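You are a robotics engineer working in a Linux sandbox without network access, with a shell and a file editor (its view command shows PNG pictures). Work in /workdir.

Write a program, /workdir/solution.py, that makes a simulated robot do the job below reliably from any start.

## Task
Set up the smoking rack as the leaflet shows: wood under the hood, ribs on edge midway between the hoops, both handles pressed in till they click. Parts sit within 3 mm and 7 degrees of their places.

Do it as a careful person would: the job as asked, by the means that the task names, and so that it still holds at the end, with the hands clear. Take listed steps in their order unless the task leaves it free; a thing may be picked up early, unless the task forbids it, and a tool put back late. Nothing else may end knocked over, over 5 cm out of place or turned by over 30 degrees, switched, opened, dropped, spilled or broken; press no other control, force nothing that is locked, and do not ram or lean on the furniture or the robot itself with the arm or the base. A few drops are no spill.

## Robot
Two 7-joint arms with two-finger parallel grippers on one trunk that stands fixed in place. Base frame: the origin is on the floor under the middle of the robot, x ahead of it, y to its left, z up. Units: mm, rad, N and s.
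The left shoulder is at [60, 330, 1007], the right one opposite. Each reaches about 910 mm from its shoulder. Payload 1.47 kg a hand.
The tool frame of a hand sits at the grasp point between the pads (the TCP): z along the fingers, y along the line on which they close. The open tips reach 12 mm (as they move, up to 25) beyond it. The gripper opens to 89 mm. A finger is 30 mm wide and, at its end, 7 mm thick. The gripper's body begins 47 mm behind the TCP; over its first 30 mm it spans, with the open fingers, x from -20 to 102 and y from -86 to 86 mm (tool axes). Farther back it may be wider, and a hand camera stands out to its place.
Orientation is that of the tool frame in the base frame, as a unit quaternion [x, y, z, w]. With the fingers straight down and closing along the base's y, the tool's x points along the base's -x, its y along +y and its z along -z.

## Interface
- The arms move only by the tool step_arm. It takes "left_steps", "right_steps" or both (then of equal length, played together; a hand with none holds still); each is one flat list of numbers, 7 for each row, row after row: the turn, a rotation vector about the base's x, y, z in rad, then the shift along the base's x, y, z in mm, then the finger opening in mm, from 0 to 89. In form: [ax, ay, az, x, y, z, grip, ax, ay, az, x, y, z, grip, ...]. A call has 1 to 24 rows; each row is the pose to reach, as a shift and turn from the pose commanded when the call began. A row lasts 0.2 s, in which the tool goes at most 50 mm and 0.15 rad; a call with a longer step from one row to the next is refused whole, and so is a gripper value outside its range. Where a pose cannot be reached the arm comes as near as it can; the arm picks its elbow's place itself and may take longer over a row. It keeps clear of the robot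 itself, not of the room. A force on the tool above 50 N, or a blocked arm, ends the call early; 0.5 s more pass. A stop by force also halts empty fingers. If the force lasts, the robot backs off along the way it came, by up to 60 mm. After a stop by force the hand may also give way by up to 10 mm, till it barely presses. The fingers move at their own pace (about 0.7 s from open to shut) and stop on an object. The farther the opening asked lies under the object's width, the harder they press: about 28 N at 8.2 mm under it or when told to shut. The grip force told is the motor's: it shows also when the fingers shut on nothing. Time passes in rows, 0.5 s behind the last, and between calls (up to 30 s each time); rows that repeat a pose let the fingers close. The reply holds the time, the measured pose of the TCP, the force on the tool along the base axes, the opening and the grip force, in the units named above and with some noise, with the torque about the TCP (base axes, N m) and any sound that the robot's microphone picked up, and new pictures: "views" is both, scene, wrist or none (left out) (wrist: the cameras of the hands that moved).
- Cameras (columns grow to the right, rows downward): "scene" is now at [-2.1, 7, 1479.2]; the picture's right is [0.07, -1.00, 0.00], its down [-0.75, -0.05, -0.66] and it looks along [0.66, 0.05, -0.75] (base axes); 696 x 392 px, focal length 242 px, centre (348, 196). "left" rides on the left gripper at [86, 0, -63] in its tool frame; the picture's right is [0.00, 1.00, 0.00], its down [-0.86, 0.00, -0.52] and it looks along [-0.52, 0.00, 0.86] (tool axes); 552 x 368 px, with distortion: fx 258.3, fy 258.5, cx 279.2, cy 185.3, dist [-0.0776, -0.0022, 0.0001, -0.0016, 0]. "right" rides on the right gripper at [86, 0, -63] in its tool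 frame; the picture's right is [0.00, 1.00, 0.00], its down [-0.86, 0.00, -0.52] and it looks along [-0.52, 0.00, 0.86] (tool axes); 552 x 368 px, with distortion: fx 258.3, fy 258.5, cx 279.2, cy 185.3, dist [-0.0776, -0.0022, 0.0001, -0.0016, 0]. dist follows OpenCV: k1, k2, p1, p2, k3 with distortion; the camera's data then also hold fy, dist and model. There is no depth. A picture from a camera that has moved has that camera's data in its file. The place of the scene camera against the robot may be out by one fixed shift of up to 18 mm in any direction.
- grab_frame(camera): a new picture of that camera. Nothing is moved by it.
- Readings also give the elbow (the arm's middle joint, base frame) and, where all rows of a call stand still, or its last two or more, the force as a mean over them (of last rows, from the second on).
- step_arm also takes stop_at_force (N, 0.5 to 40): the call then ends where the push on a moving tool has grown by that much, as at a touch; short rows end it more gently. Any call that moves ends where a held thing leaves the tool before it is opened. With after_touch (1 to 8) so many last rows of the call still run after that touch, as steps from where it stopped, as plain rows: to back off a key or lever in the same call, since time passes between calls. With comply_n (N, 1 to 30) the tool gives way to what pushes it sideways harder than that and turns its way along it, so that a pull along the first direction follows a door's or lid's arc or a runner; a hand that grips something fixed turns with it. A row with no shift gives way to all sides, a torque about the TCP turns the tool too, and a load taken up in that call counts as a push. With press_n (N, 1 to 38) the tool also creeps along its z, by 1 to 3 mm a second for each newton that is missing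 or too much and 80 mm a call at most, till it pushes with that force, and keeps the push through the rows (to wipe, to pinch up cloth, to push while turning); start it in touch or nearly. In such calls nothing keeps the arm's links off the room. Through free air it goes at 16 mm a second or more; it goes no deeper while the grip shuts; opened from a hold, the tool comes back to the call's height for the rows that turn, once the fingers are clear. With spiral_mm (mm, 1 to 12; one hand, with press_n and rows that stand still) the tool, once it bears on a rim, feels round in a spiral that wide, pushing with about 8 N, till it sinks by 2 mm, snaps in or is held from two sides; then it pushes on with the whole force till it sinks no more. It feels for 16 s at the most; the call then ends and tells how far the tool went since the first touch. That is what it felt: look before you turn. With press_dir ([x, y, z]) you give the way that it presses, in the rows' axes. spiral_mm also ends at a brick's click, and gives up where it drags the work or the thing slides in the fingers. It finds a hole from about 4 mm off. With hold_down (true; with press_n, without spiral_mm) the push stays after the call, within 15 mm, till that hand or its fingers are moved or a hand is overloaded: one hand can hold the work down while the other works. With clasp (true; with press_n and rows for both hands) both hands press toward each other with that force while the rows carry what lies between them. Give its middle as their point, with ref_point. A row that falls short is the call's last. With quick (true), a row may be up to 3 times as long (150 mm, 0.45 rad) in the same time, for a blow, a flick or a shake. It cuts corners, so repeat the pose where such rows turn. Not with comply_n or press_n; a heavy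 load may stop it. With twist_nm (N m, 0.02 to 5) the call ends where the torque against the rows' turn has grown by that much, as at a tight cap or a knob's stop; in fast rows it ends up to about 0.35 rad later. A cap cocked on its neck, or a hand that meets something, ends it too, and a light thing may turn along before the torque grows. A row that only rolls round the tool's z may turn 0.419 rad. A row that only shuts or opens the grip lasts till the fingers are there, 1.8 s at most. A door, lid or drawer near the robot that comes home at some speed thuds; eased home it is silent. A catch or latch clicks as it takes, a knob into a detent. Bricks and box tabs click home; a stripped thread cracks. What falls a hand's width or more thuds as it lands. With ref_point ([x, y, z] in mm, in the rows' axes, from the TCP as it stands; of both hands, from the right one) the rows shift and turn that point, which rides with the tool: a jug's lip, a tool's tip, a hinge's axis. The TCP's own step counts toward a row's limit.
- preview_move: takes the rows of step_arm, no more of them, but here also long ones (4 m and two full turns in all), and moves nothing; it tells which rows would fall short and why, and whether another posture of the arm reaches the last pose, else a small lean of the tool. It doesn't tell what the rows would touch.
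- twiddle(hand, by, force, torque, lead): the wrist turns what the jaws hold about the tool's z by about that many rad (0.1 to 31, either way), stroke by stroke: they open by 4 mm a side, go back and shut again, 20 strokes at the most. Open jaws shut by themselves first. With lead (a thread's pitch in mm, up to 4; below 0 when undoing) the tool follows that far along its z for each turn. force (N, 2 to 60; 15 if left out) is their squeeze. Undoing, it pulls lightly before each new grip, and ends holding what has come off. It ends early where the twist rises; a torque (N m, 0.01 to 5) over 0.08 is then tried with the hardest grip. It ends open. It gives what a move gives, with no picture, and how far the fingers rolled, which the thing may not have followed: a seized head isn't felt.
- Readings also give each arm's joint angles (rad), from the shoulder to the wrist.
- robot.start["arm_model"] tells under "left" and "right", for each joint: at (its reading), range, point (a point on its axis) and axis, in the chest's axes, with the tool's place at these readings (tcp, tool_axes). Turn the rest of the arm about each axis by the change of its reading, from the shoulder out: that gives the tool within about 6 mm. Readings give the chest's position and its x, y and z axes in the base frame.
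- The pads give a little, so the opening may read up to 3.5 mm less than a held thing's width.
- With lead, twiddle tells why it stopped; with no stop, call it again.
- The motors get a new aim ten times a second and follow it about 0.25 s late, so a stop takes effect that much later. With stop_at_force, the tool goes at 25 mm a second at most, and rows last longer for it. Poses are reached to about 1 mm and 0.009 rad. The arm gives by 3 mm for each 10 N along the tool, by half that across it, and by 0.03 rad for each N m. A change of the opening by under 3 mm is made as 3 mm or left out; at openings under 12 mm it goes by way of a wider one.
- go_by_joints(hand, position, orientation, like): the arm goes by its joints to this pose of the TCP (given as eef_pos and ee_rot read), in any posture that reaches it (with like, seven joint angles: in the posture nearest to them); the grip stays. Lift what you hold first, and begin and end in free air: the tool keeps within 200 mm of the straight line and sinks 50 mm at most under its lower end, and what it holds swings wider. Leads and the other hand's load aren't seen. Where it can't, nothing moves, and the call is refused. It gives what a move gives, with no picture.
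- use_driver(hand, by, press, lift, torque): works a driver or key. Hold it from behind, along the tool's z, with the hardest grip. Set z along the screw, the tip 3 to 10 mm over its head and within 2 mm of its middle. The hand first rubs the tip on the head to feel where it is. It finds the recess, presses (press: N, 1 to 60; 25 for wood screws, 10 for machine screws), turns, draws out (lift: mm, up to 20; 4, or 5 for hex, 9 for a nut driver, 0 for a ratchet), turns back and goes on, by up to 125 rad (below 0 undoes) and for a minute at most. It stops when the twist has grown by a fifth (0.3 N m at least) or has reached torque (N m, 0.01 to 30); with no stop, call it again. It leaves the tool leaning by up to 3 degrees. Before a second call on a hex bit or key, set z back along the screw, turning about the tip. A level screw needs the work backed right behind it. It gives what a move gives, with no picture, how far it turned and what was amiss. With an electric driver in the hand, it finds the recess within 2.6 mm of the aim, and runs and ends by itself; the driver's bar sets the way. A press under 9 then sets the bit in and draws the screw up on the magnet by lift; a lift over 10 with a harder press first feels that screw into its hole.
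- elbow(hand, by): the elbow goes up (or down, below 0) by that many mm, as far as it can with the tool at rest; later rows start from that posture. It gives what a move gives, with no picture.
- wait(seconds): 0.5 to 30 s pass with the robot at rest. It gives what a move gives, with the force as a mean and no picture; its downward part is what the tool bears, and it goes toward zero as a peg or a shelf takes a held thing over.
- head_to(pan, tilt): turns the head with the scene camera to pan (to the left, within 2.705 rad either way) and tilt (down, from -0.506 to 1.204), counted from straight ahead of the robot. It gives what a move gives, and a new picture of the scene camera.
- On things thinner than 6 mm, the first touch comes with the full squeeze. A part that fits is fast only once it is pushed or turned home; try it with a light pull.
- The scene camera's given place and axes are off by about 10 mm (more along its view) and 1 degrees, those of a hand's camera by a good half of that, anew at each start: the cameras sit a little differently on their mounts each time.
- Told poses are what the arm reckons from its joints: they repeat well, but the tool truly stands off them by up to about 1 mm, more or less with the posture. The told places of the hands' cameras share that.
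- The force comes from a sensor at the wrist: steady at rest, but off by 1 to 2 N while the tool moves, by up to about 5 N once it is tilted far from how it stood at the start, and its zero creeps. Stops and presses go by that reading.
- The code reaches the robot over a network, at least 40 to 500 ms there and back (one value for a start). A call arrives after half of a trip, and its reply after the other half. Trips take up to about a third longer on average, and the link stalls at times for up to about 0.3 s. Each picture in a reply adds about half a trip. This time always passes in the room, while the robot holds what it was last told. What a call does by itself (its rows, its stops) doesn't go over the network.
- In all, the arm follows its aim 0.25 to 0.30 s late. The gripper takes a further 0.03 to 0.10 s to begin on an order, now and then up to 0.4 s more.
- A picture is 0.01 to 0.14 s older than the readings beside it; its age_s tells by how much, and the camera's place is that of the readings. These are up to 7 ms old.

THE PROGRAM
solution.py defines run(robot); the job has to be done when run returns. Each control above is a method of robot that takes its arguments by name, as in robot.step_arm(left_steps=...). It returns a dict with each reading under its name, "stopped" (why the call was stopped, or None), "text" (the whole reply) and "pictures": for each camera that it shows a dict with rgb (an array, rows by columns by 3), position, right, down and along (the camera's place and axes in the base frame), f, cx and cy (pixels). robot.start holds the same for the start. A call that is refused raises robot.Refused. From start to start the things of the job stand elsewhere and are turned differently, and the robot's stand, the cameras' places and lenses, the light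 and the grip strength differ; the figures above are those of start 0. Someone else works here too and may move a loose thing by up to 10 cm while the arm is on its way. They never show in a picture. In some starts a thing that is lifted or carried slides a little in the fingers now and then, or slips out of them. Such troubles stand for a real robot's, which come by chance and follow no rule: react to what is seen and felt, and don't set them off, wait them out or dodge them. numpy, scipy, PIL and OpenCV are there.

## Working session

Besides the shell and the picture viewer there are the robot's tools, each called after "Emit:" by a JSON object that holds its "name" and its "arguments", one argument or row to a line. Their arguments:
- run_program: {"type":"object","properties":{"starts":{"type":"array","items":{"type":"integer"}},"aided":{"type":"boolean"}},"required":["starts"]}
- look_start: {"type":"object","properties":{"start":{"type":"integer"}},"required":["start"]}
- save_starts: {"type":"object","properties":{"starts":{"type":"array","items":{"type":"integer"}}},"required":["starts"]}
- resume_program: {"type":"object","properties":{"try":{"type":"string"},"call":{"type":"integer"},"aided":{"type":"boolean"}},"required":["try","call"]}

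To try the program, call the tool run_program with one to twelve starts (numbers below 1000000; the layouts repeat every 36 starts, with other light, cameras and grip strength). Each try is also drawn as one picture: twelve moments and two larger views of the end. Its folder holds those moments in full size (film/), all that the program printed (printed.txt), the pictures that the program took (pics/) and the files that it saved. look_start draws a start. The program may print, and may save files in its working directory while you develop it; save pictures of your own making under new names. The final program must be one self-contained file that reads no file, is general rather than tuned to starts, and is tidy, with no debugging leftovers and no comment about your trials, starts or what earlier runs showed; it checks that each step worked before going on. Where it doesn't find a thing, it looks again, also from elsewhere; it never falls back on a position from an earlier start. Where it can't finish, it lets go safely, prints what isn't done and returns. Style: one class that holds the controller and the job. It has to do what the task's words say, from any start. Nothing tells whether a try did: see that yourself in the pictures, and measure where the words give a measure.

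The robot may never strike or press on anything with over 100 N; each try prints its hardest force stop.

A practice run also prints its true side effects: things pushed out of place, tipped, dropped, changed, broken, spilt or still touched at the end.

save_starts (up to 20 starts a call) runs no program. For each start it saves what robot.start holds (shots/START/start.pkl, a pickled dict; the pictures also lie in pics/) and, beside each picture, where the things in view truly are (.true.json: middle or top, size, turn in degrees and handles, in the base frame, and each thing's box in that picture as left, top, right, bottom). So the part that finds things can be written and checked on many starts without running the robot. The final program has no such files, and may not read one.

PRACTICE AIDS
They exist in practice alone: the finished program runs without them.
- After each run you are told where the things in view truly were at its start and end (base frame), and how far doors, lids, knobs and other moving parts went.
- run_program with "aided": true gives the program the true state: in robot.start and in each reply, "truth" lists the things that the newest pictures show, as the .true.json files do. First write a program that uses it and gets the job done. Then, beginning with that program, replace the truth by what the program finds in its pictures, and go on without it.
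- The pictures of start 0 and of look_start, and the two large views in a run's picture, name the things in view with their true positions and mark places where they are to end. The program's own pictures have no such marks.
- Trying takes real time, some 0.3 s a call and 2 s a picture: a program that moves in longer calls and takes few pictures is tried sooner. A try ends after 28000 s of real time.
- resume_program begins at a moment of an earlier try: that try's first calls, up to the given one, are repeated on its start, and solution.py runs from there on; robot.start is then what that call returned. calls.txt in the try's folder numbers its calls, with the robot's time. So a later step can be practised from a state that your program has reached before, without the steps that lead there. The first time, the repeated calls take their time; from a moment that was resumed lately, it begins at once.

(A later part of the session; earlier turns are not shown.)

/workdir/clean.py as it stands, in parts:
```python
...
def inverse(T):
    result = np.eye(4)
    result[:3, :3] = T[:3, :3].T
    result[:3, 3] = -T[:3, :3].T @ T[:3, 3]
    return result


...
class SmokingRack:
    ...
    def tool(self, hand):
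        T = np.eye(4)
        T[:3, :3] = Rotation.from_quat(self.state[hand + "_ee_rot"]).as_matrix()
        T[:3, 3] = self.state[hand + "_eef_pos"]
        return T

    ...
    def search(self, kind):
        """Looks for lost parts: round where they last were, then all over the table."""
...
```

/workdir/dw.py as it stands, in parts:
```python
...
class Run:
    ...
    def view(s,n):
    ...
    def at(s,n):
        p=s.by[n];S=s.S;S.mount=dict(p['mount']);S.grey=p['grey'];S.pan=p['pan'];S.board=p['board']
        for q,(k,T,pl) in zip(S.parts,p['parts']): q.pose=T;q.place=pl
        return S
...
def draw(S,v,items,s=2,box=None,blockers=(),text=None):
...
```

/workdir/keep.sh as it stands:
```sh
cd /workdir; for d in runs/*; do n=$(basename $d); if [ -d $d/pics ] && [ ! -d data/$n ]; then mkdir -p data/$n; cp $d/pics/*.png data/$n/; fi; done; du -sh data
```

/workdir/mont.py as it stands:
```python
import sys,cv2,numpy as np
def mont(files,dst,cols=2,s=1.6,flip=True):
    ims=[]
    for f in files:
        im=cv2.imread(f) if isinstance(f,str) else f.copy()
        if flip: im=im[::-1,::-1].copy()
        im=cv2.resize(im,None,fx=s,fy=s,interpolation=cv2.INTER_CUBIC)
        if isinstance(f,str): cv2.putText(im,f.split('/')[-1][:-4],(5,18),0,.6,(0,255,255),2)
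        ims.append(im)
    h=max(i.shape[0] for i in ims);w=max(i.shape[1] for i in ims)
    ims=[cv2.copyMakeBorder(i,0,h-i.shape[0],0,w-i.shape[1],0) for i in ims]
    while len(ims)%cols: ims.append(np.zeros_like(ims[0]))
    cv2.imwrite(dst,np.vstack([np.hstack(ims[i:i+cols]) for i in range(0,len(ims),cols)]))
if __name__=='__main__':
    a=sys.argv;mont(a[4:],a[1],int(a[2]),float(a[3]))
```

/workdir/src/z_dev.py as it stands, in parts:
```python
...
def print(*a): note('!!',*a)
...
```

```bash
cd /workdir && sh keep.sh && cat > rep.py <<'E'
"""Short report on runs: only what is unusual."""
import sys,glob,re,numpy as np
import os;LIM=int(os.environ.get('LIM',60));K=os.environ.get('K','');N=int(os.environ.get('N',0))
def arr(t): return [np.array(a.split(),float) for a in re.findall(r'\[([-\d. ]+ [-\d. ]+)\]',t)]
for pat in sys.argv[1:]:
  for d in sorted(glob.glob(f'runs/{pat}*')):
    L=open(d+'/notes.txt').read().split('\n');print('==',d[5:],L[-2]);pick=kind='';feels=[];out=[];n=0
    for l in L:
        w=l.split();show=False
        if not w: continue
        if m:=re.search(r'\[(\d+)\]',w[0]): n=int(m[1])
        if not w[0].startswith(('feel','inhand','refit','press')) and feels:
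            if len(feels)>1 and K in kind and n>=N: print('     ',pick,'feels',*feels)
            feels=[]
        A=arr(l)
        if w[0].startswith('PICK'): pick=' '.join(w[:4]);kind=w[1];show=w[3] in('FALLEN','NEAR');w=w[:w.index('->')]
        elif w[0].startswith('feel'): feels.append(w[1])
        elif w[0]=='!!': show='set up' not in l and 'dropped' not in l
        elif w[0].startswith('claim'): show='None' in l or 'far' in l or any(np.abs(a).max()>3 for a in A)
        elif w[0]=='survey': show=np.abs(A[0]).max()>1.8 if A else False
        elif w[0].startswith('locate'): show='BAD' in l or 'far' in l or float(w[3])<.38 or any(np.abs(a*(1,1,.6)).max()>2.5 for a in A[:1]) or len(A)>1 and (np.hypot(*A[1][:2])>1.8 or A[1][2]>4)
        elif w[0].startswith('still'): show='ALARM' in l or float(w[2])<.26 or np.abs(A[0]).max()>3.5
        elif w[0].startswith('inhand'): show=len(A)>3 and (np.abs(A[1][:2]).max()>2.6 or abs(A[1][2])>4);w=w[:w.index('rel')]
        elif w[0].startswith('refit'): show=float(w[3])<.4 or np.abs(A[0]).max()>2.5 or len(A)>1 and np.abs(A[1]).max()>2.5
        elif w[0].startswith('press'): show=w[1]=='38' or 'stopped' in l
        elif w[0].startswith('squeeze'): show='False' in l
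        elif w[0].startswith('air'): show=len(A)<2 or np.abs(A[1]).max()>3 or np.abs(A[0]).max()>12
        elif w[0].startswith('['): show=not l.rstrip().endswith(('press press snap None','thud None'))
        elif w[0]!='END': show=True
        if show and len(out)<LIM and K in kind and n>=N: out.append(1);print('  ',' '.join(w).replace('; the commanded pose is now the measured one','')[:170])
E
LIM=45 python3 rep.py 021
```

```text
566M	data
== 021_start108 END t 2669.0 calls 1410 pics 327 real 6129
   still[134] chunk 0.21 [-0.4 -0.4 -0. 0. -0. 0.5]
   refit[140] in_hand pan 0.77 0.6 [ 0. -2.7 0.2 -0.1] [ 0.2 -0.5 0.4] y0 t0/0
   DROP[215] chunk [712.5 93.5 887.7]
   [278] SURPRISE bring.carry.take_hold hood [618. 399. 768.] tilt 0 by 65
   still[278] hood 0.11 [ 3.2 -2.2 0. 0. -0. 0.7] ALARM
   !! hood: it isn't where it was seen
   locate[285] 2 hood 0.14 1.9 1.00 - far BAD
   !! hood: the fingers met something on the way in
   !! hood: the fingers met something on the way in
   !! hood: the fingers met something on the way in
   DROP[411] hoop [685.6 386.7 930.5]
   fallen[415] hoop 0.78 2.4 1.00 [559.8 258.6 744.3] [ 1.5 -0.9 1.3] y0 t89/90 {(559, 257, 743, 90)}
   DROP[493] hoop [714.1 186.1 930.6]
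   fallen[497] hoop 0.63 3.8 1.00 [744.3 206.7 767.9] [-1.7 0.7 0.9] y-90 t95/91 {(559, 257, 743, 90), (746, 206, 767, 91)}
   PICK[511] hoop left FALLEN [ 80.8 -14.7 -20.6] depth 12 cost 21.9 [744.3 207.7 766.8]
   air[541] right [-8. 0.4 -0.8 1.2 1.7 0.1] err [ 4.4 -0.8 1. ] y9 t56/56 nominal [-1. -1. -5.] y8 t54/56
   DROP[598] hoop [697.9 249.2 930.5]
   fallen[602] hoop 0.87 4.0 1.00 [717.1 173.9 748.8] [ 0.9 -0.9 0.8] y16 t90/90 {(559, 257, 743, 90), (718, 173, 748, 90)}
   PICK[616] hoop left FALLEN [-75.3 -31. -0. ] depth 5.2 cost 20.9 [717.4 173.8 748.3]
   DROP[689] hoop [707.4 256.4 929.8]
   fallen[693] hoop 0.88 3.9 1.00 [700.9 172.3 748.3] [ 1.1 -0.3 0.3] y-20 t90/90 {(559, 257, 743, 90), (702, 172, 748, 90)}
   PICK[707] hoop left FALLEN [ 68.8 -30.9 0. ] depth 5.2 cost 23.4 [700.8 172.2 748.2]
   PICK[769] hoop left FALLEN [ 5.5 -0.9 -0. ] depth 5.2 cost 17.6 [559.4 258.5 743.4]
   DROP[952] rib [722. -90.1 912.3]
   fallen[956] rib 0.58 3.6 0.66 [733.1 -83.6 778.8] [-0.9 0.6 -0.2] y0 t3/0 set()
   DROP[1021] handle [690.6 437.9 962.9]
   fallen[1025] handle 0.36 1.2 0.00 [635.9 213.2 754.1] - far {(905, 513, 746, 86)}
   claim[1025] handle 65s [None]
   fallen[1033] handle 0.47 1.7 0.43 [907.7 516.3 741.9] [-4.2 -0.7 -4.1] y0 t88/86 {(905, 513, 746, 86)}
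   claim[1033] handle 84s ['[-4.2 -0.7 -4.1] y0 t88/86']
   locate[1044] 2 handle 0.22 1.8 0.65 [-0.4 -2.1 -1.4] y-1 t0/5 BAD
   claim[1044] handle 0s [None]
   !! handle: it isn't as it was seen
   fallen[1052] handle 0.33 3.1 0.88 [654.6 574.9 815.4] [-4.5 36.4 21.4] y0 t66/5 {(905, 513, 746, 86)}
   claim[1052] handle 67s [None]
   fallen[1060] handle 0.44 1.9 0.85 [669.9 510.5 838.4] - far {(905, 513, 746, 86)}
   claim[1060] handle 90s ['- far']
   [1071] SURPRISE bring.inspect.look_round.look handle [666. 540. 794.] tilt 5 by 53
   locate[1071] 4 handle 0.47 2.7 0.93 - far
   PICK[1083] handle left FALLEN [10.7 0.5 -0. ] depth 22 cost 13.9 [670.1 508.6 837.7]
   air[1102] left [ 0.3 7.6 -0.9 7.6 -0.2 0.4] err - far nominal - far
   squeeze[1104] right 6 0.0 False tip z 979.5
   air[1113] left [-0.4 2. -0.2 3.7 0.7 0. ] err - far nominal - far
   squeeze[1115] right 6 0.0 False tip z 980.9
   air[1124] left [-0.5 10.6 1.1 15.9 -1.5 -1.7] err - far nominal - far
== 021_start109 END t 2043.3 calls 1060 pics 270 real 4873
   claim[4] handle 0s ['- far', '[-0.4 0.3 -0.1] y0 t1/0']
   claim[4] chunk 9s ['[-0.2 0.3 0. ] y1 t0/0', '[ 0.9 0.8 -0.1] y1 t0/0', '[ 1.6 -0. 1.1] y0 t0/0', None]
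   claim[52] chunk 1s [None]
   locate[226] 2 chunk 0.75 1.2 0.97 [-0.3 -0.3 0.8] y1 t0/90 [-1.7 -1. -0.4]
   !! chunk: it isn't in its place
   [345] move travel None stopped in row 4 (left hand): the held thing left the tool
   !! hoop: the arm was stopped on its way
   fallen[350] hoop 0.76 3.9 1.00 [750.4 -78.7 749.3] [0. 2.3 1.3] y-6 t89/90 {(750, -81, 748, 90)}
   PICK[364] hoop right FALLEN [ 73.5 -29.6 0. ] depth 5.2 cost 29.0 [750.4 -79.3 748.6]
   DROP[434] hoop [717.1 146.9 931.5]
   fallen[438] hoop 0.51 3.3 1.00 [664.1 201.7 754.1] [-3.2 1.3 1.1] y84 t90/90 {(663, 205, 753, 90)}
   claim[438] hoop 54s ['[-3.2 1.3 1.1] y84 t90/90']
   inhand[476] hoop [-0.4 -3.9 0.9 -9.8 2. -0.1] err [ 0.5 -4.2 -0.9] y-0 t11/1 nominal [ 0.9 -0.3 -1.8] y-0 t2/1 sc 0.43 0.51
      PICK[451] hoop left - feels 9.9 12.6 6.5
   inhand[544] hoop [ -0.2 -3.8 0.9 -10.1 -0.2 -0. ] err [ 0.3 -2.8 -2. ] y-0 t9/1 nominal [ 0.6 1. -2.8] y-0 t1/1 sc 0.51 0.52
      PICK[513] hoop left - feels 4.4 11.2 5.6
   locate[575] 4 hoop 0.46 3.8 1.00 [-2.7 2.3 0.3] y72 t89/90
   PICK[587] hoop left FALLEN [-55.8 -8.6 -0. ] depth 5.2 cost 19.3 [663.7 201.5 753.3]
   air[605] left [0.9 0.2 1.6 2.1 3. 0.5] err [ 0.8 -3.1 -2.1] y20 t49/49 nominal [ 2.3 -3.6 -3. ] y17 t46/49
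   DROP[663] rib [712.5 -9.2 917.5]
   fallen[666] rib 0.59 3.6 0.69 [712.5 -12. 774.9] [ 0.5 -0. 0.9] y0 t1/0 set()
   DROP[756] rib [ 703.1 -256.6 917.3]
   fallen[760] rib 0.53 3.7 0.63 [ 701.7 -244.2 779.6] [0.8 1.7 0.6] y0 t3/0 set()
   DROP[785] rib [ 713.2 -304.4 917.2]
   fallen[789] rib 0.53 3.7 0.69 [ 720.6 -297.7 779.7] [0.6 0.3 0.7] y-0 t1/0 set()
   locate[863] 2 handle 0.63 1.8 0.94 - far
   DROP[882] handle [713.8 -17.6 963.4]
   fallen[888] handle 0.48 2.0 0.93 [ 878.5 -174.1 777.9] - far set()
   claim[888] handle 102s ['- far']
   DROP[919] handle [702.6 279.5 947.6]
   fallen[923] handle 0.27 2.0 0.12 [691.4 83.7 781. ] - far {(284, 105, 6, 86)}
   claim[923] handle 71s [None]
   fallen[931] handle 0.30 2.7 0.10 [681.5 13.3 802.2] - far {(284, 105, 6, 86)}
   claim[931] handle 90s [None]
   fallen[942] handle 0.28 1.8 0.49 [ 446.9 -537.9 757. ] - far {(284, 105, 6, 86)}
   claim[942] handle 87s [None]
   !! SKIP handle dev: not found
   locate[952] 4 handle 0.58 4.0 0.91 - far
   PICK[958] handle right FALLEN [ -4.4 -54.1 -0. ] depth 12 cost 13.7 [ 876.5 -174.5 777.3]
   air[981] right [ 1.3 1.9 -0.2 -5.8 0.4 -1.4] err - far nominal - far
   [988] REFUSED go_by_joints ['put', 'put', 'travel', 'swing', 'go'] it found no way there; nothing moved
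   !! handle: the hand can't reach its aim
   fallen[1008] handle 0.33 1.7 0.00 [658.9 102.7 821.1] - far {(284, 105, 6, 86)}
   claim[1008] handle 68s [None]
   fallen[1016] handle 0.30 2.8 0.10 [681.1 13.3 802.9] - far {(284, 105, 6, 86)}
   claim[1016] handle 75s [None]
   fallen[1027] handle 0.33 3.0 0.01 [ 674.2 -118.2 810.8] - far {(284, 105, 6, 86)}
== 021_start110 END t 2421.0 calls 1421 pics 349 real 5983
   claim[4] handle 0s ['[ 0.2 -1.8 1.2] y1 t1/0', '- far']
   claim[4] hoop 0s ['[-0.1 -0.2 -0.7] y1 t0/0', '[-1.7 -1.2 -0.5] y2 t1/0', '[0.4 1.7 0.7] y1 t4/0', '[ 0. -0.5 0.4] y0 t1/0', None]
   !! chunk: it slipped out
   [140] shift withdraw None stopped in row 1 (left hand): the held thing left the tool
   [206] SURPRISE bring.carry.take_hold chunk [ 812. -495. 754.] tilt 0 by 96
   still[206] chunk 0.01 [-0. -0.6 -0. 0. -0. 0.1] ALARM
   !! chunk: it isn't where it was seen
   locate[212] 4 chunk 0.01 4.0 0.00 - far BAD
      PICK[259] hood left - feels 10.8 -0.2
   fallen[305] hoop 0.47 2.9 1.00 [736.3 92.6 775.4] [-0.2 4.6 0.4] y0 t5/0 set()
   claim[305] hoop 59s ['[-0.2 4.6 0.4] y0 t5/0']
   refit[408] inspect pan 0.43 1.3 [-1.5 0.1 -0.6 -0. ] [-2.6 -1.8 -1.6] y0 t0/0
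   locate[408] 2 hoop 0.43 1.6 1.00 [-0.8 -0.4 -4.2] y-0 t1/4 [ 1.3 -0.1 -1. ]
   locate[456] 2 hoop 0.42 1.7 1.00 [ 0.1 0. -4.2] y-0 t2/3 [ 0.6 -0.4 -0.1]
   inhand[487] hoop [ 0.6 3.3 -0.2 10.3 0. -0. ] err [-0. 3.6 -2.5] y0 t10/2 nominal [-0.6 0.3 -2.3] y0 t1/2 sc 0.47 0.49
   inhand[496] hoop [ 2.5 -3.6 -1.1 -10.2 0.8 -0.1] err [ 1.8 10.9 -15. ] y-1 t21/64 nominal [ -0.6 14.6 -14.7] y-1 t10/64 sc 0.30 0.55
   inhand[499] hoop [-0.8 -0.1 3. -0.5 3.2 -0. ] err [ -1.1 14.8 -11.5] y-1 t11/64 nominal [ -0.3 14.3 -14.5] y-1 t11/64 sc 0.44 0.56
   inhand[505] hoop [-4. 0.2 -1.3 -0.8 1.3 -0. ] err [ -3.6 18.5 -18.7] y0 t2/67 nominal [ 0.3 18.4 -17.1] y0 t4/67 sc 0.26 0.40
      PICK[466] hoop left - feels 0.6 0.3
   [514] SURPRISE bring.inspect.look hoop [ 710. -111. 756.] tilt 80 by 23
   locate[514] 2 hoop 0.19 1.6 1.00 [-15.4 8.6 12.7] y34 t3/80 [ 0.2 -0.5 -1.3] BAD
   !! hoop: it isn't in its place
   fallen[520] hoop 0.59 3.8 1.00 [ 710.6 -112.3 758.1] [ 1.4 -0.5 2.1] y35 t84/80 {(710, -111, 756, 80)}
   locate[528] 4 hoop 0.68 3.7 1.00 [ 0.7 -0.5 0.8] y35 t80/80 [ 8.6 -17.9 -13.7]
   PICK[534] hoop right FALLEN [-10.4 -7.4 -0. ] depth 12 cost 17.5 [ 710.2 -111.8 756.8]
   air[565] left [ 2.6 0.5 -0.4 -0.2 -3. 1.3] err [-0.2 0.8 -6.4] y-6 t51/52 nominal [ 1. 1. -4.] y-9 t54/52
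   inhand[661] hoop [ 0.9 -4.4 0.5 -9.7 0. -0. ] err [-0.5 -4.4 -0.8] y0 t10/3 nominal [-1.4 -0.1 -1.4] y0 t1/3 sc 0.60 0.62
   inhand[689] hoop [-0.3 2.3 1.1 7.9 0.1 -0.2] err [-0.5 -3.3 -1.6] y0 t4/4 nominal [-0.1 -5.8 -2.2] y0 t12/4 sc 0.65 0.69
   inhand[713] hoop [ 0.2 -0.5 0.6 0.4 -0.6 -0.1] err [-0.9 -6.5 -1.4] y0 t12/3 nominal [-1.1 -6.2 -2.2] y0 t13/3 sc 0.44 0.47
   inhand[726] hoop [ 1.2 0.4 0.5 1.5 -0.1 0. ] err [-0.7 -5. -1.3] y-0 t7/6 nominal [-1.8 -5.5 -1.7] y-0 t9/6 sc 0.56 0.60
   inhand[744] hoop [-1. 4.2 3.2 11.1 5.2 0.5] err [-2. -3.8 -1.6] y0 t6/17 nominal [-1. -8.4 -4.3] y0 t8/17 sc 0.43 0.56
   inhand[750] hoop [-0. 3.9 0.6 9.7 -0.1 -0. ] err [-0.5 -4.7 -4.2] y0 t2/17 nominal [-0.5 -8.7 -4.3] y0 t8/17 sc 0.49 0.49
   inhand[758] hoop [ 2.5 3.9 1.9 10.7 0.9 0.1] err [ 2. -9.2 -5.3] y0 t0/29 nominal [ -0.4 -13.4 -6.4] y0 t11/29 sc 0.43 0.51
   inhand[768] hoop [ 0. -3.9 0.1 -10. 0. -0. ] err [ -0.6 -16. -8. ] y1 t8/40 nominal [ -0.6 -12.1 -8. ] y1 t2/40 sc 0.23 0.25
   inhand[779] hoop [-17.9 -3.8 0.2 -10. 1.8 -0.2] err [-15. -22. -24.5] y11 t2/88 nominal [ 1.9 -14.9 -23.8] y11 t12/88 sc 0.24 0.41
   inhand[782] hoop [21. 2.2 10.3 10.1 -1.2 -0.1] err [ 22.8 -10.6 -13.1] y11 t22/88 nominal [ 2.3 -14.7 -23.8] y11 t12/88 sc 0.26 0.35
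   refit[789] in_hand board 0.74 0.6 [-5. 4.6 0.5 1.3]
   inhand[790] hoop [ 6.4 -0.2 1.3 0.4 -3. -0. ] err [ 7.8 -21.1 -17.3] y8 t7/71 nominal [ 1.4 -21.9 -18.4] y7 t8/71 sc 0.15 0.28
   inhand[793] hoop [-0.1 -0.5 -0.2 0.5 -0. -0. ] err [ 1.4 -22.7 -18.1] y7 t8/70 nominal [ 1.5 -22.2 -18.1] y7 t8/70 sc 0.14 0.22
   inhand[801] hoop [-18. 3.6 0.3 10.9 1.4 0.1] err [-20.1 -13.8 -24.1] y-5 t12/87 nominal [ -2.5 -18.9 -24.1] y-5 t2/87 sc 0.16 0.46
   inhand[804] hoop [ 6. 5.4 -11.1 10. 0.9 0.1] err [ 4.6 -13.7 -35.6] y-5 t11/87 nominal [ -2.1 -18.7 -24.8] y-5 t2/87 sc 0.13 0.25
   inhand[812] hoop [ 3.9 3.2 1.5 11.2 -1.4 -0.1] err [ 1.3 -18.3 -18.2] y-4 t4/74 nominal [ -2.7 -21.4 -19.4] y-4 t9/74 sc 0.15 0.34
      PICK[605] hoop left - feels 8.5 13.7 9.1 0.5 8.8 14.0 11.3 14.6 12.6 12.3 1.0 -0.2 0.5 0.0 -0.2
   !! hoop: it doesn't go in
   [825] SURPRISE bring.inspect.look hoop [743. 259. 761.] tilt 90 by 25
   locate[825] 2 hoop 0.13 1.7 1.00 [21.9 4.8 14. ] y89 t0/90 BAD
   claim[825] hoop 0s [None]
   !! hoop: it isn't as it was seen
      PICK[854] hoop left FALLEN feels 13.7 1.8 11.6
== 021_start111 END t 2229.1 calls 1262 pics 286 real 5061
   claim[4] handle 0s ['[-1.6 -0.7 -0.3] y-0 t2/0', '- far']
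   [143] REFUSED go_by_joints ['put', 'put', 'travel', 'swing', 'go'] it found no way there; nothing moved
   [159] REFUSED go_by_joints ['inspect', 'look', 'travel', 'swing', 'go'] it found no way there; nothing moved
   [187] REFUSED go_by_joints ['put', 'put', 'travel', 'swing', 'go'] it found no way there; nothing moved
   [200] REFUSED go_by_joints ['put', 'put', 'travel', 'swing', 'go'] it found no way there; nothing moved
   !! chunk: the hand can't reach its aim
   DROP[321] hoop [691.5 51.2 931. ]
   fallen[324] hoop 0.78 4.0 1.00 [722.8 25.8 747.3] [-0.3 0.7 -0.7] y13 t92/90 {(723, 25, 748, 90)}
   PICK[341] hoop left FALLEN [-87.4 -21.9 -0. ] depth 5.2 cost 24.6 [722. 26.5 748.2]
   DROP[549] hoop [721.7 205.9 934.9]
   fallen[553] hoop 0.71 3.9 1.00 [734.6 222.4 754.3] [1.4 1.7 0.3] y2 t122/123 {(736, 224, 754, 123)}
   PICK[571] hoop left FALLEN [90.6 2.6 -0. ] depth 8 cost 18.9 [734.7 222.3 755.1]
   DROP[712] rib [695.2 -39.7 916.4]
   fallen[715] rib 0.57 3.7 0.77 [705.2 -31.6 773.7] [-0.8 0.4 -0.3] y1 t1/0 set()
   DROP[778] rib [ 731.4 -235.4 912. ]
   fallen[782] rib 0.64 3.7 0.73 [ 731.1 -235.7 779. ] [-0.1 -0.3 -0. ] y-0 t0/0 set()
   locate[828] 2 handle 0.57 1.8 0.95 - far
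   DROP[851] handle [691.4 63.2 965. ]
   fallen[855] handle 0.47 2.0 0.98 [858. -66. 746.4] - far set()
   claim[855] handle 68s ['- far']
   DROP[884] handle [711.1 282. 930.3]
   fallen[888] handle 0.52 2.7 0.90 [793.4 197.6 770.6] [-0.4 -0.7 0.6] y1 t128/128 {(794, 197, 770, 128)}
   locate[897] 4 handle 0.60 4.0 0.99 - far
   PICK[903] handle right FALLEN [ 43.3 -40.5 0. ] depth 8 cost 22.0 [856.9 -65.5 747.3]
   [919] REFUSED go_by_joints ['carry', 'hand_over', 'travel', 'swing', 'go'] it found no way there; nothing moved
   !! handle: the arm was stopped on its way
   fallen[930] handle 0.68 3.7 0.96 [ 559.2 -304.7 751.8] - far {(794, 197, 770, 128)}
   claim[930] handle 78s ['- far']
   locate[938] 4 handle 0.69 3.8 0.97 - far
   PICK[944] handle right FALLEN [-0.5 -5. -0. ] depth 12 cost 14.0 [ 559. -304.3 751.4]
   !! handle: the fingers met something on the way in
   locate[958] 4 handle 0.66 3.9 0.97 - far
   PICK[964] handle right FALLEN [ 1.6 -4.1 0. ] depth 12 cost 14.3 [ 559.8 -302.6 751.2]
   !! handle: the fingers met something on the way in
   locate[976] 4 handle 0.67 3.8 0.96 - far
   PICK[982] handle right FALLEN [ 1.6 -4.6 -0. ] depth 12 cost 14.0 [ 559.7 -302.5 751.3]
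   !! handle: the fingers met something on the way in
   locate[993] 4 handle 0.66 3.9 0.96 - far
   PICK[999] handle right FALLEN [ 2.1 -5.6 0. ] depth 12 cost 14.4 [ 563.4 -302. 751.8]
   !! handle: the fingers met something on the way in
   !! SKIP handle dev: too many
   PICK[1016] handle left FALLEN [-28.2 -1.1 18.6] depth 17 cost 26.8 [794.2 196.7 770.3]
   [1018] REFUSED go_by_joints ['take_hold', 'take_hold', 'travel', 'swing', 'go'] it found no way there; nothing moved
   inhand[1054] handle [-4.3 -6.1 3.7 -9.9 4.7 -0.1] err [-2.1 -9.5 2.6] y-0 t11/6 nominal [ 2.2 -3.4 -1.1] y0 t0/6 sc 0.30 0.40
   inhand[1062] handle [-2.9 -0.3 1.2 -0.3 -0.1 0.2] err [ 1.1 -6. -1.9] y-0 t11/20 nominal [ 4.1 -5.5 -2.9] y-0 t11/20 sc 0.25 0.44
      PICK[1016] handle left FALLEN feels 2.7 -0.2 0.1 -0.3 0.4
```

```bash
cd /workdir && cat > t19.py <<'E'
from dw import *
ims=[]
for run,ns in (('021_start109',(476,544)),('021_start110',(487,496,661,689,713,744)),('021_start111',(1054,1062))):
    R=Run(run);L=list(R.by)
    for n in ns:
        m=L[L.index(n)-1];S=R.at(n);v=R.view(m);w=R.view(n);kind=S.parts[v.p['move'][0]].kind;T=v.tool@inverse(v.p['move'][1])
        ims.append(np.vstack([draw(S,v,[(None,T)],1.2,(150,100,410,368),text='%s %d'%(run[9:],m))[:,:312],draw(S,w,[(None,T)],2.4,130)[::-1,::-1][:,:312]]))
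mont(ims,'v/a.png',5,1,False)
E
python3 t19.py; grep -n -B12 -A3 '\[143\] REFUSED' runs/021_start111/notes.txt | cut -c1-170; sed -n '140,146p;157,161p' runs/021_start111/calls.txt | cut -c1-260
```

```text
17- PICK[90] chunk left - [ -5. -28.   0.] depth 15 cost 0.8 [ 589.1 -169.1  762.9] -> (18.5, 103.0)
18-  still[98] chunk 0.74 [-0.7 -0.2 -0.1 -0.   0.2  0. ] 
19-  still[100] chunk 0.71 [-0.8  0.  -0.   0.   0.2 -0. ] 
20-  refit[106] in_hand pan 0.62 0.6 [-0.  -0.6  0.3  0. ] [-0.5 -0.5  0.3] y0 t0/0
21-  inhand[109] chunk [ 0.2  1.   0.1 -0.  -0.   0. ] err [-0.7  0.7 -1.6] y-0 t0/0 nominal [-1.  -0.3 -1.8] y-0 t0/0 sc 0.59 0.60 rel [ 0.3  2.5 31.8]
22-  feel[113] 0.2 [ 0.5 -0.3 -0.1]
23-  refit[121] inspect pan 0.53 1.7 [-0.   0.7 -0.2  0. ] [-0.5  0.2  0. ] y0 t0/0
24-  locate[121] 2 chunk 0.70 1.2 0.97 [-1.2  0.  -0.2] y-0 t0/0 [ 0.  -0.8 -0.6] 
25-  locate[127] 2 chunk 0.72 2.0 0.98 [ 0.5  0.5 -1. ] y0 t0/0  
26- PICK[129] chunk right - [ 11.2 -48.   -0. ] depth 15 cost 2.5 [ 534.6 -400.6  753. ] -> (-18.5, 103.0)
27-  still[137] chunk 0.84 [-0.3 -0.1 -0.2  0.  -0.   0.1] 
28-  still[139] chunk 0.86 [-0.  -0.3 -0.3 -0.  -0.   0.2] 
29:   [143] REFUSED go_by_joints ['put', 'put', 'travel', 'swing', 'go'] it found no way there; nothing moved
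30-  refit[146] in_hand pan 0.80 0.5 [ 0.3 -0.3 -0.6 -0.1] [-0.1 -0.2 -0.5] y-0 t0/0
31-  inhand[149] chunk [ 1.8 -0.4 -2.  -0.  -0.   0. ] err [-1.7  0.8 -4. ] y-0 t0/1 nominal [ 0.1  0.4 -1.9] y-0 t0/1 sc 0.05 0.16 rel [ 1.3 -0.  31.2]
32-  feel[153] 0.1 [ 0.   0.9 -0.1]
140 254.3 s step_arm
141 256.4 s step_arm
142 257.8 s step_arm
143 263.1 s step_arm
144 264.4 s step_arm
145 264.6 s grab_frame
146 267.9 s go_by_joints
157 286.2 s step_arm
158 287.8 s step_arm
159 289.9 s step_arm
160 290.1 s grab_frame
161 296.1 s go_by_joints
```

View /workdir/v/a.png

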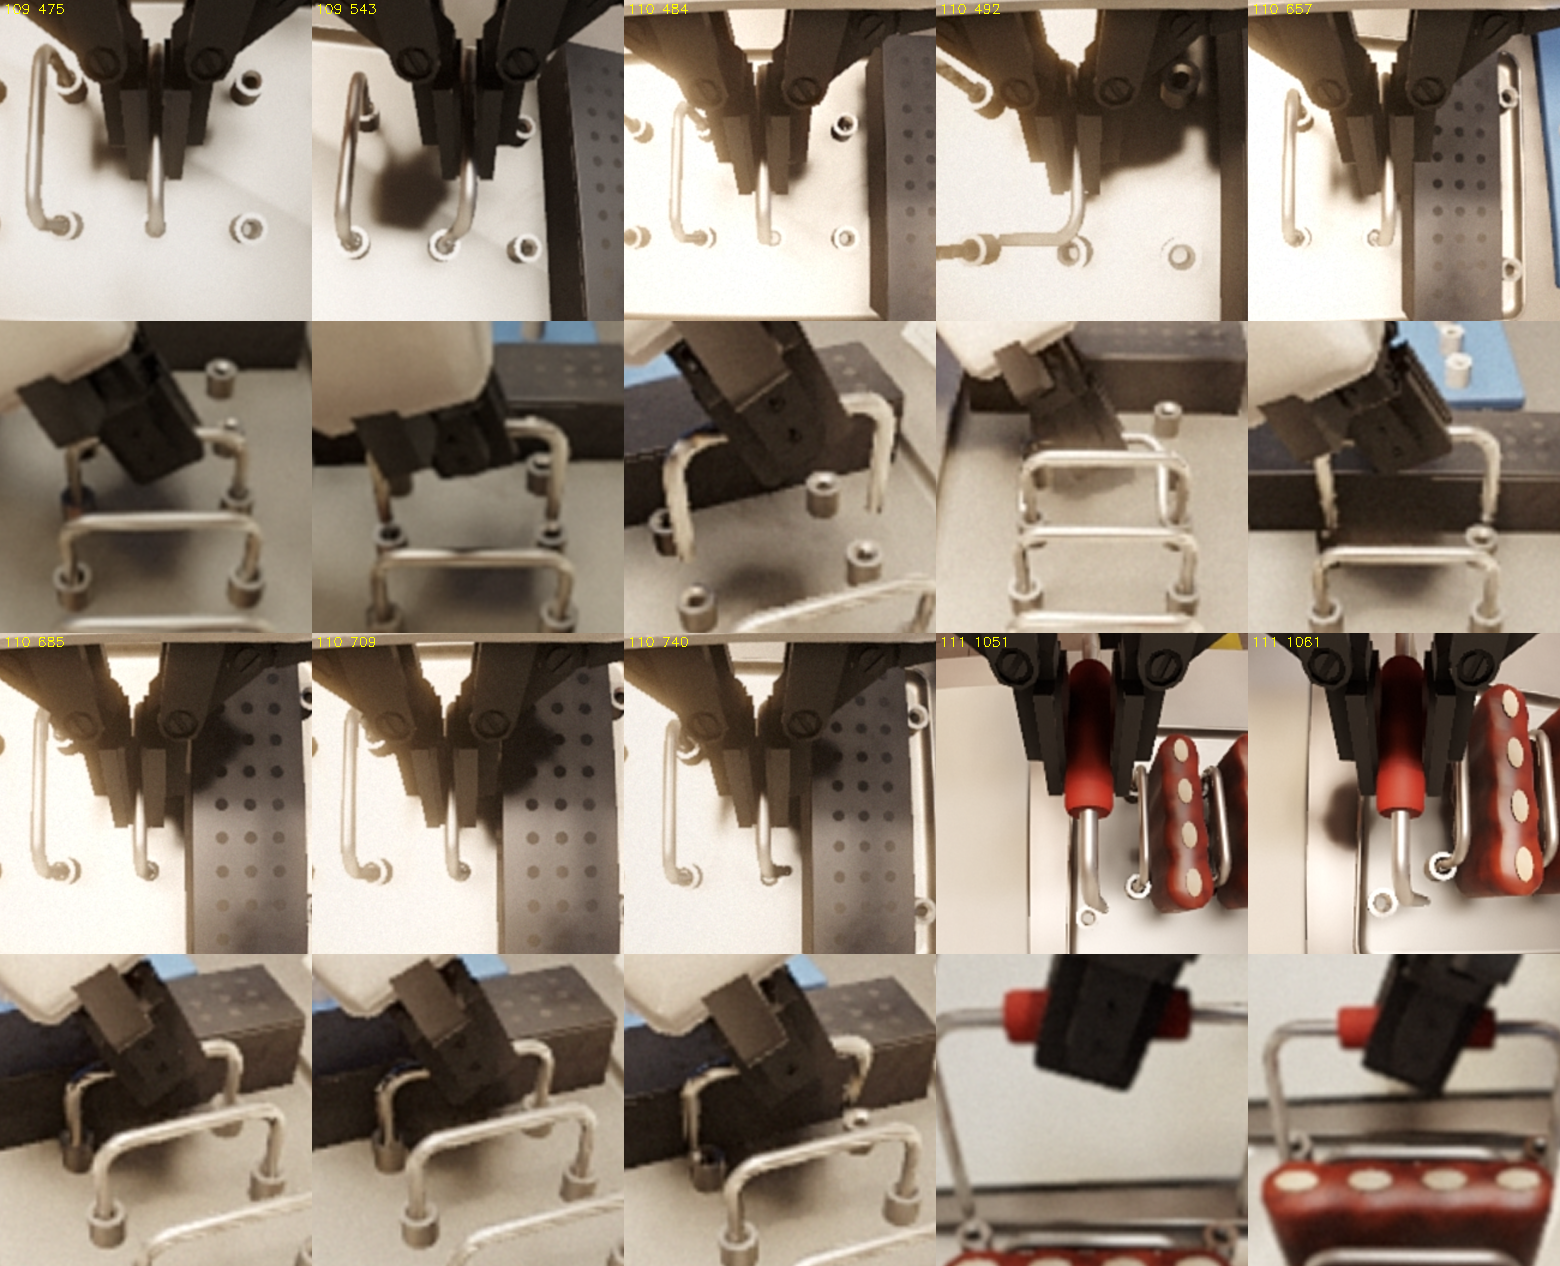

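```bash
cd /workdir && sed -n '/PICK\[958\]/,/fallen\[1008/p' runs/021_start109/notes.txt | cut -c1-200; echo; N=850 python3 rep.py 021_start110 | cut -c1-160;  N=1124 python3 rep.py 021_start108 | grep -v 'air\[\|squeeze' | cut -c1-160; cat > solution.py <<'E'
import numpy as np
exec(open('/workdir/clean.py').read()) if False else None
E
cat clean.py > solution.py; cat >> solution.py <<'E'

def run(robot):
    np.set_printoptions(precision=2,suppress=True,linewidth=200)
    print({k:v for k,v in robot.start.items() if 'joint' in k or 'elbow' in k or 'eef' in k or 'rot' in k}, 'arm_model' in robot.start)
E
```

```text
 PICK[958] handle right FALLEN [ -4.4 -54.1  -0. ] depth 12 cost 13.7 [ 876.5 -174.5  777.3] -> (0, -146.0)
  squeeze[969] right 6 5.6 True tip z 765.7
  air[981] right [ 1.3  1.9 -0.2 -5.8  0.4 -1.4] err - far nominal - far
  squeeze[983] left 16 16.0 True tip z 944.1
   [988] REFUSED go_by_joints ['put', 'put', 'travel', 'swing', 'go'] it found no way there; nothing moved
  refit[992] in_hand pan 0.74 0.1 [ 0.4 -0.5 -0.3 -0. ] [ 0.6 -0.8  0.2] y0 t0/0
  inhand[995] handle [0.1 0.1 0.1 0.3 0.3 0.1] err - far nominal - far sc 0.36 0.43 rel [-27.6  31.4 107.5]
!! handle: the hand can't reach its aim
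   [1003] shift set_grip thud, thud None
  refit[1008] search pan 0.60 0.5 [-0.6  0.2  0.6 -0.1] [ 0.  -0.6  0.8] y0 t0/0
  fallen[1008] handle 0.33 1.7 0.00 [658.9 102.7 821.1] - far {(284, 105, 6, 86)}

== 021_start110 END t 2421.0 calls 1421 pics 349 real 5983
   PICK[854] hoop left FALLEN [-11.7 -4.2 23.3] depth 8 cost 23.8 [742.6 258.6 759.1]
   [875] REFUSED go_by_joints ['travel', 'swing', 'swing', 'swing', 'go'] it found no way there; nothing moved
   [877] REFUSED go_by_joints ['travel', 'swing', 'swing', 'swing', 'go'] it found no way there; nothing moved
   air[882] left [-4.6 8.9 0.2 11.1 5.8 -5.6] err [5.9 1.2 2.7] y39 t118/120 nominal [ 1.2 -5.5 -3. ] y30 t110/120
   air[895] right [11.5 -0.1 -1.2 -0.2 18. 3.4] err [ 7.3 -1.4 5.4] y-19 t59/67 nominal [-2.3 4.4 3. ] y-36 t64/67
   inhand[908] hoop [-0.7 3.6 -0.4 10.2 0. -0. ] err [7.6 3.8 0. ] y0 t10/29 nominal [8.3 0.2 0.4] y0 t0/29 sc 0.22 0.26
   inhand[918] hoop [ -5.7 5.4 -11.4 10.4 -1.8 -0.2] err [ 2.5 3.1 -12.1] y-0 t2/31 nominal [ 8.1 -0.1 0.2] y-0 t11/31 sc 0.20 0.36
   inhand[926] hoop [-13.3 -3.8 2.7 -9.4 -3.5 0.3] err [ 0.1 -3.8 -4.6] y1 t20/17 nominal [13.3 -0.7 -8.3] y-1 t11/17 sc 0.14 0.58
   inhand[929] hoop [-12.7 -3.7 4.5 -9.1 -10.7 0.8] err [ 1. -3.8 -1.6] y3 t21/16 nominal [13.6 -1.1 -7.2] y-1 t11/16 sc 0.11 0.71
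   inhand[940] hoop [-15. -3.2 5.3 -9.5 -3.1 0.2] err [-0.8 -1.9 -5.1] y1 t7/7 nominal [ 13.1 2.1 -12.3] y1 t13/7 sc 0.09 0.65
      PICK[854] hoop left FALLEN feels 13.7 1.8 11.6
   locate[949] 2 hoop 0.56 1.6 1.00 [-0.3 -0.4 -6.7] y0 t2/2 [ 0.6 -0.3 -2.1]
   [955] SURPRISE bring.inspect.look hoop [712. -49. 774.] tilt 2 by 7
   locate[955] 2 rib 0.42 2.0 0.39 [ 0.4 -0.2 0.3] y0 t0/0 BAD
   claim[955] rib 1s [None]
   !! rib: it isn't as it was seen
   fallen[960] rib 0.45 3.9 0.39 [ 681.8 -331.7 779.3] [0.8 0.3 0.3] y0 t1/0 set()
   claim[960] rib 68s [None]
   fallen[969] rib 0.23 2.2 0.14 [771.5 302.8 823.9] - far set()
   claim[969] rib 116s [None]
   fallen[980] rib 0.42 3.5 0.32 [ 681.2 -341.2 781.8] [ 1. -9.1 2.8] y1 t19/0 set()
   claim[980] rib 89s [None]
   !! SKIP rib dev: not found
   [1020] SURPRISE bring.inspect.look hoop [712. -47. 774.] tilt 4 by 7
   locate[1057] 2 rib 0.31 2.0 0.33 [-0.3 -0.2 0.5] y0 t0/0 BAD
   claim[1057] rib 1s [None]
   !! rib: it isn't as it was seen
   fallen[1063] rib 0.49 3.1 0.43 [ 681.4 -333.6 778.8] [ 0.5 -1.6 -0.2] y0 t3/0 set()
   locate[1071] 2 rib 0.43 2.0 0.38 [0.3 0.1 0.4] y0 t0/0 BAD
   still[1082] rib 0.34 [-0.3 -0. -0.1 0. -0. -0.1] ALARM
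   !! rib: it isn't where it was seen
   locate[1088] 2 rib 0.32 2.0 0.35 [-0.3 -0.3 0.8] y0 t0/0 BAD
   claim[1088] rib 1s [None]
   !! rib: it isn't as it was seen
   fallen[1094] rib 0.48 3.2 0.43 [ 681.5 -333.4 778.8] [ 0.6 -1.4 -0.2] y0 t3/0 set()
   locate[1102] 2 rib 0.42 2.0 0.38 [ 0.4 -0.2 -0.1] y0 t0/0 BAD
   locate[1134] 2 handle 0.58 1.8 0.95 - far
   DROP[1157] handle [744.6 213.1 963.7]
   fallen[1161] handle 0.40 2.1 0.79 [878.9 -14. 775.8] - far set()
   claim[1161] handle 59s ['- far']
   locate[1170] 2 handle 0.20 1.8 0.55 [-0.2 1.5 0.1] y-1 t1/5 BAD
   claim[1170] handle 0s [None]
   !! handle: it isn't as it was seen
   fallen[1177] handle 0.28 3.3 0.82 [745.9 237.5 816.9] [ -1.7 -38.8 22.9] y-0 t71/5 set()
   claim[1177] handle 62s [None]
   fallen[1185] handle 0.41 3.7 0.81 [751.5 266.7 792.9] [ 1.3 -9.2 -1.1] y-0 t4/5 set()
   claim[1185] handle 79s ['[ 1.3 -9.2 -1.1] y-0 t4/5']
   [1196] SURPRISE bring.inspect.look handle [751. 276. 794.] tilt 5 by 9
   locate[1196] 2 handle 0.50 2.0 0.90 [ 0.4 -7.6 -1.1] y-0 t5/5
   DROP[1214] handle [714.2 111.6 929.3]
   fallen[1218] handle 0.53 3.5 0.89 [701.4 35.3 782.1] [-0.5 -0.8 0.1] y-11 t76/75 {(702, 36, 782, 75)}
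   PICK[1232] handle left FALLEN [64.7 5.4 0. ] depth 17 cost 15.3 [701. 35.4 781.8]
   air[1250] left [ 1.2 3.2 4.2 0.8 0.9 -1.9] err [ 0.9 -2.2 3.4] y-3 t38/38 nominal [ 0.3 -2.2 -2. ] y-2 t37/38
   locate[1287] 4 handle 0.52 4.0 0.83 - far
   PICK[1293] handle right FALLEN [ -5.4 -47. 12. ] depth 8 cost 19.0 [876.6 -15.1 776.1]
   air[1314] right [ 2.5 9.5 2.6 4.3 1.2 -8. ] err - far nominal - far
   [1321] REFUSED go_by_joints ['put', 'put', 'travel', 'swing', 'go'] it found no way there; nothing moved
   [1328] REFUSED go_by_joints ['travel', 'swing', 'swing', 'swing', 'go'] it found no way there; nothing moved
   !! handle: the hand can't reach its aim
   [1339] REFUSED go_by_joints ['withdraw', 'lay_down', 'travel', 'swing', 'go'] it found no way there; nothing moved
   refit[1348] search pan 0.50 0.5 [2.7 1. 0.2 0.3] [ 2.4 -0.9 0.1] y1 t0/0
== 021_start108 END t 2669.0 calls 1410 pics 327 real 6129
   !! handle: the hands can't turn it upright
   fallen[1168] handle 0.61 3.9 0.96 [548.8 456.9 753.4] [-1. 1.1 -2.6] y1 t84/86 {(905, 513, 746, 86), (550, 456, 756, 86)}
   PICK[1182] handle left FALLEN [11.7 2.8 -0. ] depth 17 cost 14.5 [548.9 456.6 753. ]
   [1206] REFUSED go_by_joints ['carry', 'hand_over', 'travel', 'swing', 'go'] it found no way there; nothing moved
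   !! handle: the other hand can't get at it
   [1220] REFUSED go_by_joints ['withdraw', 'lay_down', 'travel', 'swing', 'go'] it found no way there; nothing moved
   fallen[1228] handle 0.69 2.1 0.96 [713.4 -91.1 757.7] [0.6 0. 1.7] y-0 t90/86 {(905, 513, 746, 86), (714, -91, 756, 86)}
   PICK[1243] handle right FALLEN [92.6 -0.4 -0. ] depth 12 cost 14.9 [713.7 -91.4 758. ]
   [1258] REFUSED go_by_joints ['carry', 'hand_over', 'travel', 'swing', 'go'] it found no way there; nothing moved
   !! handle: the arm was stopped on its way
   fallen[1269] handle 0.31 2.7 0.18 [ 473.8 -186.4 770.5] - far {(384, -315, 6, 86), (905, 513, 746, 86)}
   claim[1269] handle 54s [None]
   fallen[1279] handle 0.24 3.9 0.00 [628.2 266.9 798. ] - far {(384, -315, 6, 86), (905, 513, 746, 86)}
   claim[1279] handle 70s [None]
   fallen[1290] handle 0.32 2.4 0.12 [ 537.9 -599.1 743.1] - far {(384, -315, 6, 86), (905, 513, 746, 86)}
   claim[1290] handle 73s [None]
   !! SKIP handle dev: not found
   PICK[1307] handle left FALLEN [-59. -24.3 26.3] depth 5.2 cost 28.6 [905.5 516. 747.8]
   [1316] shift lift None stopped in row 6 (left hand): the held thing left the tool
   !! handle: it didn't come free
   fallen[1323] handle 0.68 3.2 0.98 [910.3 519. 747.2] [-0.6 -2. 1.2] y1 t88/86 {(384, -315, 6, 86), (911, 517, 746, 86)}
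   PICK[1337] handle left FALLEN [-73. -39.3 31.7] depth 5.2 cost 33.1 [910.7 518.4 747. ]
   [1348] shift lift None stopped in row 6 (left hand): the held thing left the tool
   !! handle: it didn't come free
   fallen[1355] handle 0.68 3.2 0.98 [914.8 523.4 745.3] [-1.2 -2.1 -0.7] y0 t85/86 {(384, -315, 6, 86), (915, 521, 746, 86)}
   !! handle: it isn't as it was seen
   !! handle: no hand can get at it
   !! handle: no hand can get at it
   !! SKIP handle dev: too many
   locate[1391] 2 hood 0.57 1.9 1.00 [-0.1 1.5 0.6] y0 t0/0 [ 1.1 1.7 -0.4]
```

Emit:
{"name": "resume_program", "arguments": {
  "try": "021_start111",
  "call": 142,
  "aided": true
}}

```text
start 111: the program ran to its end; ended at 258 s after 0 calls; force stops 0; side effects: smoke chunk3 is still touched; picture: runs/022_start111/film.png
truly, at the start (base frame, mm): smoking pan middle [681.0, 59.0, 749.0], turned -91.0 degrees; hickory chunk middle [590.0, -169.0, 764.0], turned -95.0 degrees; hickory chunk middle [546.0, -82.0, 754.0], turned 37.0 degrees; hickory chunk middle [530.0, -333.0, 759.0], turned -72.0 degrees; hickory chunk middle [535.0, -400.0, 754.0], turned 101.0 degrees; smoke hood middle [612.0, 363.0, 768.0], turned 1.0 degrees; wire hoop middle [734.0, 261.0, 775.0], turned -89.0 degrees; wire hoop middle [733.0, 297.0, 775.0], turned -89.0 degrees; wire hoop middle [732.0, 333.0, 775.0], turned -89.0 degrees; wire hoop middle [732.0, 369.0, 775.0], turned -89.0 degrees; wire hoop middle [731.0, 405.0, 775.0], turned -89.0 degrees; rib portion middle [705.0, -165.0, 779.0], turned -86.0 degrees; rib portion middle [707.0, -227.0, 779.0], turned -88.0 degrees; rib portion middle [734.0, -284.0, 779.0], turned 83.0 degrees; rib portion middle [711.0, -351.0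, 779.0], turned -92.0 degrees; carrying handle middle [731.0, 447.0, 794.0], turned -89.0 degrees
truly, at the end (base frame, mm): smoking pan middle [681.0, 59.0, 749.0], turned -91.0 degrees; hickory chunk middle [702.0, 161.0, 759.0], turned -91.0 degrees; hickory chunk middle [739.0, 161.0, 759.0], turned -1.0 degrees; hickory chunk middle [530.0, -333.0, 759.0], turned -72.0 degrees; hickory chunk middle [535.0, -401.0, 860.0], turned 101.0 degrees; smoke hood middle [612.0, 363.0, 768.0], turned 1.0 degrees; wire hoop middle [734.0, 261.0, 775.0], turned -89.0 degrees; wire hoop middle [733.0, 297.0, 775.0], turned -89.0 degrees; wire hoop middle [732.0, 333.0, 775.0], turned -89.0 degrees; wire hoop middle [732.0, 369.0, 775.0], turned -89.0 degrees; wire hoop middle [731.0, 405.0, 775.0], turned -89.0 degrees; rib portion middle [705.0, -165.0, 779.0], turned -86.0 degrees; rib portion middle [707.0, -227.0, 779.0], turned -88.0 degrees; rib portion middle [734.0, -284.0, 779.0], turned 83.0 degrees; rib portion middle [711.0, -351.0, 779.0], turned -92.0 degrees; carrying handle middle [731.0, 447.0, 794.0], turned -89.0 degrees
{'left_eef_pos': [540.1, 429.7, 980.0], 'left_ee_rot': [0.985, 0.001, 0.173, 0.001], 'left_joint angles': [-0.175, -0.157, -0.052, 2.292, 0.112, 0.672, -0.304], 'left_elbow': [65.0, 334.1, 1305.0], 'right_eef_pos': [526.1, -402.7, 884.2], 'right_ee_rot': [0.909, 0.088, 0.405, -0.04], 'right_joint angles': [-0.138, -0.063, -0.009, 2.522, 2.021, 0.281, -2.269], 'right_elbow': [94.0, -335.0, 1303.0], "right joints allow a turn about the tool's z of": [5.236, -0.698]} True
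```

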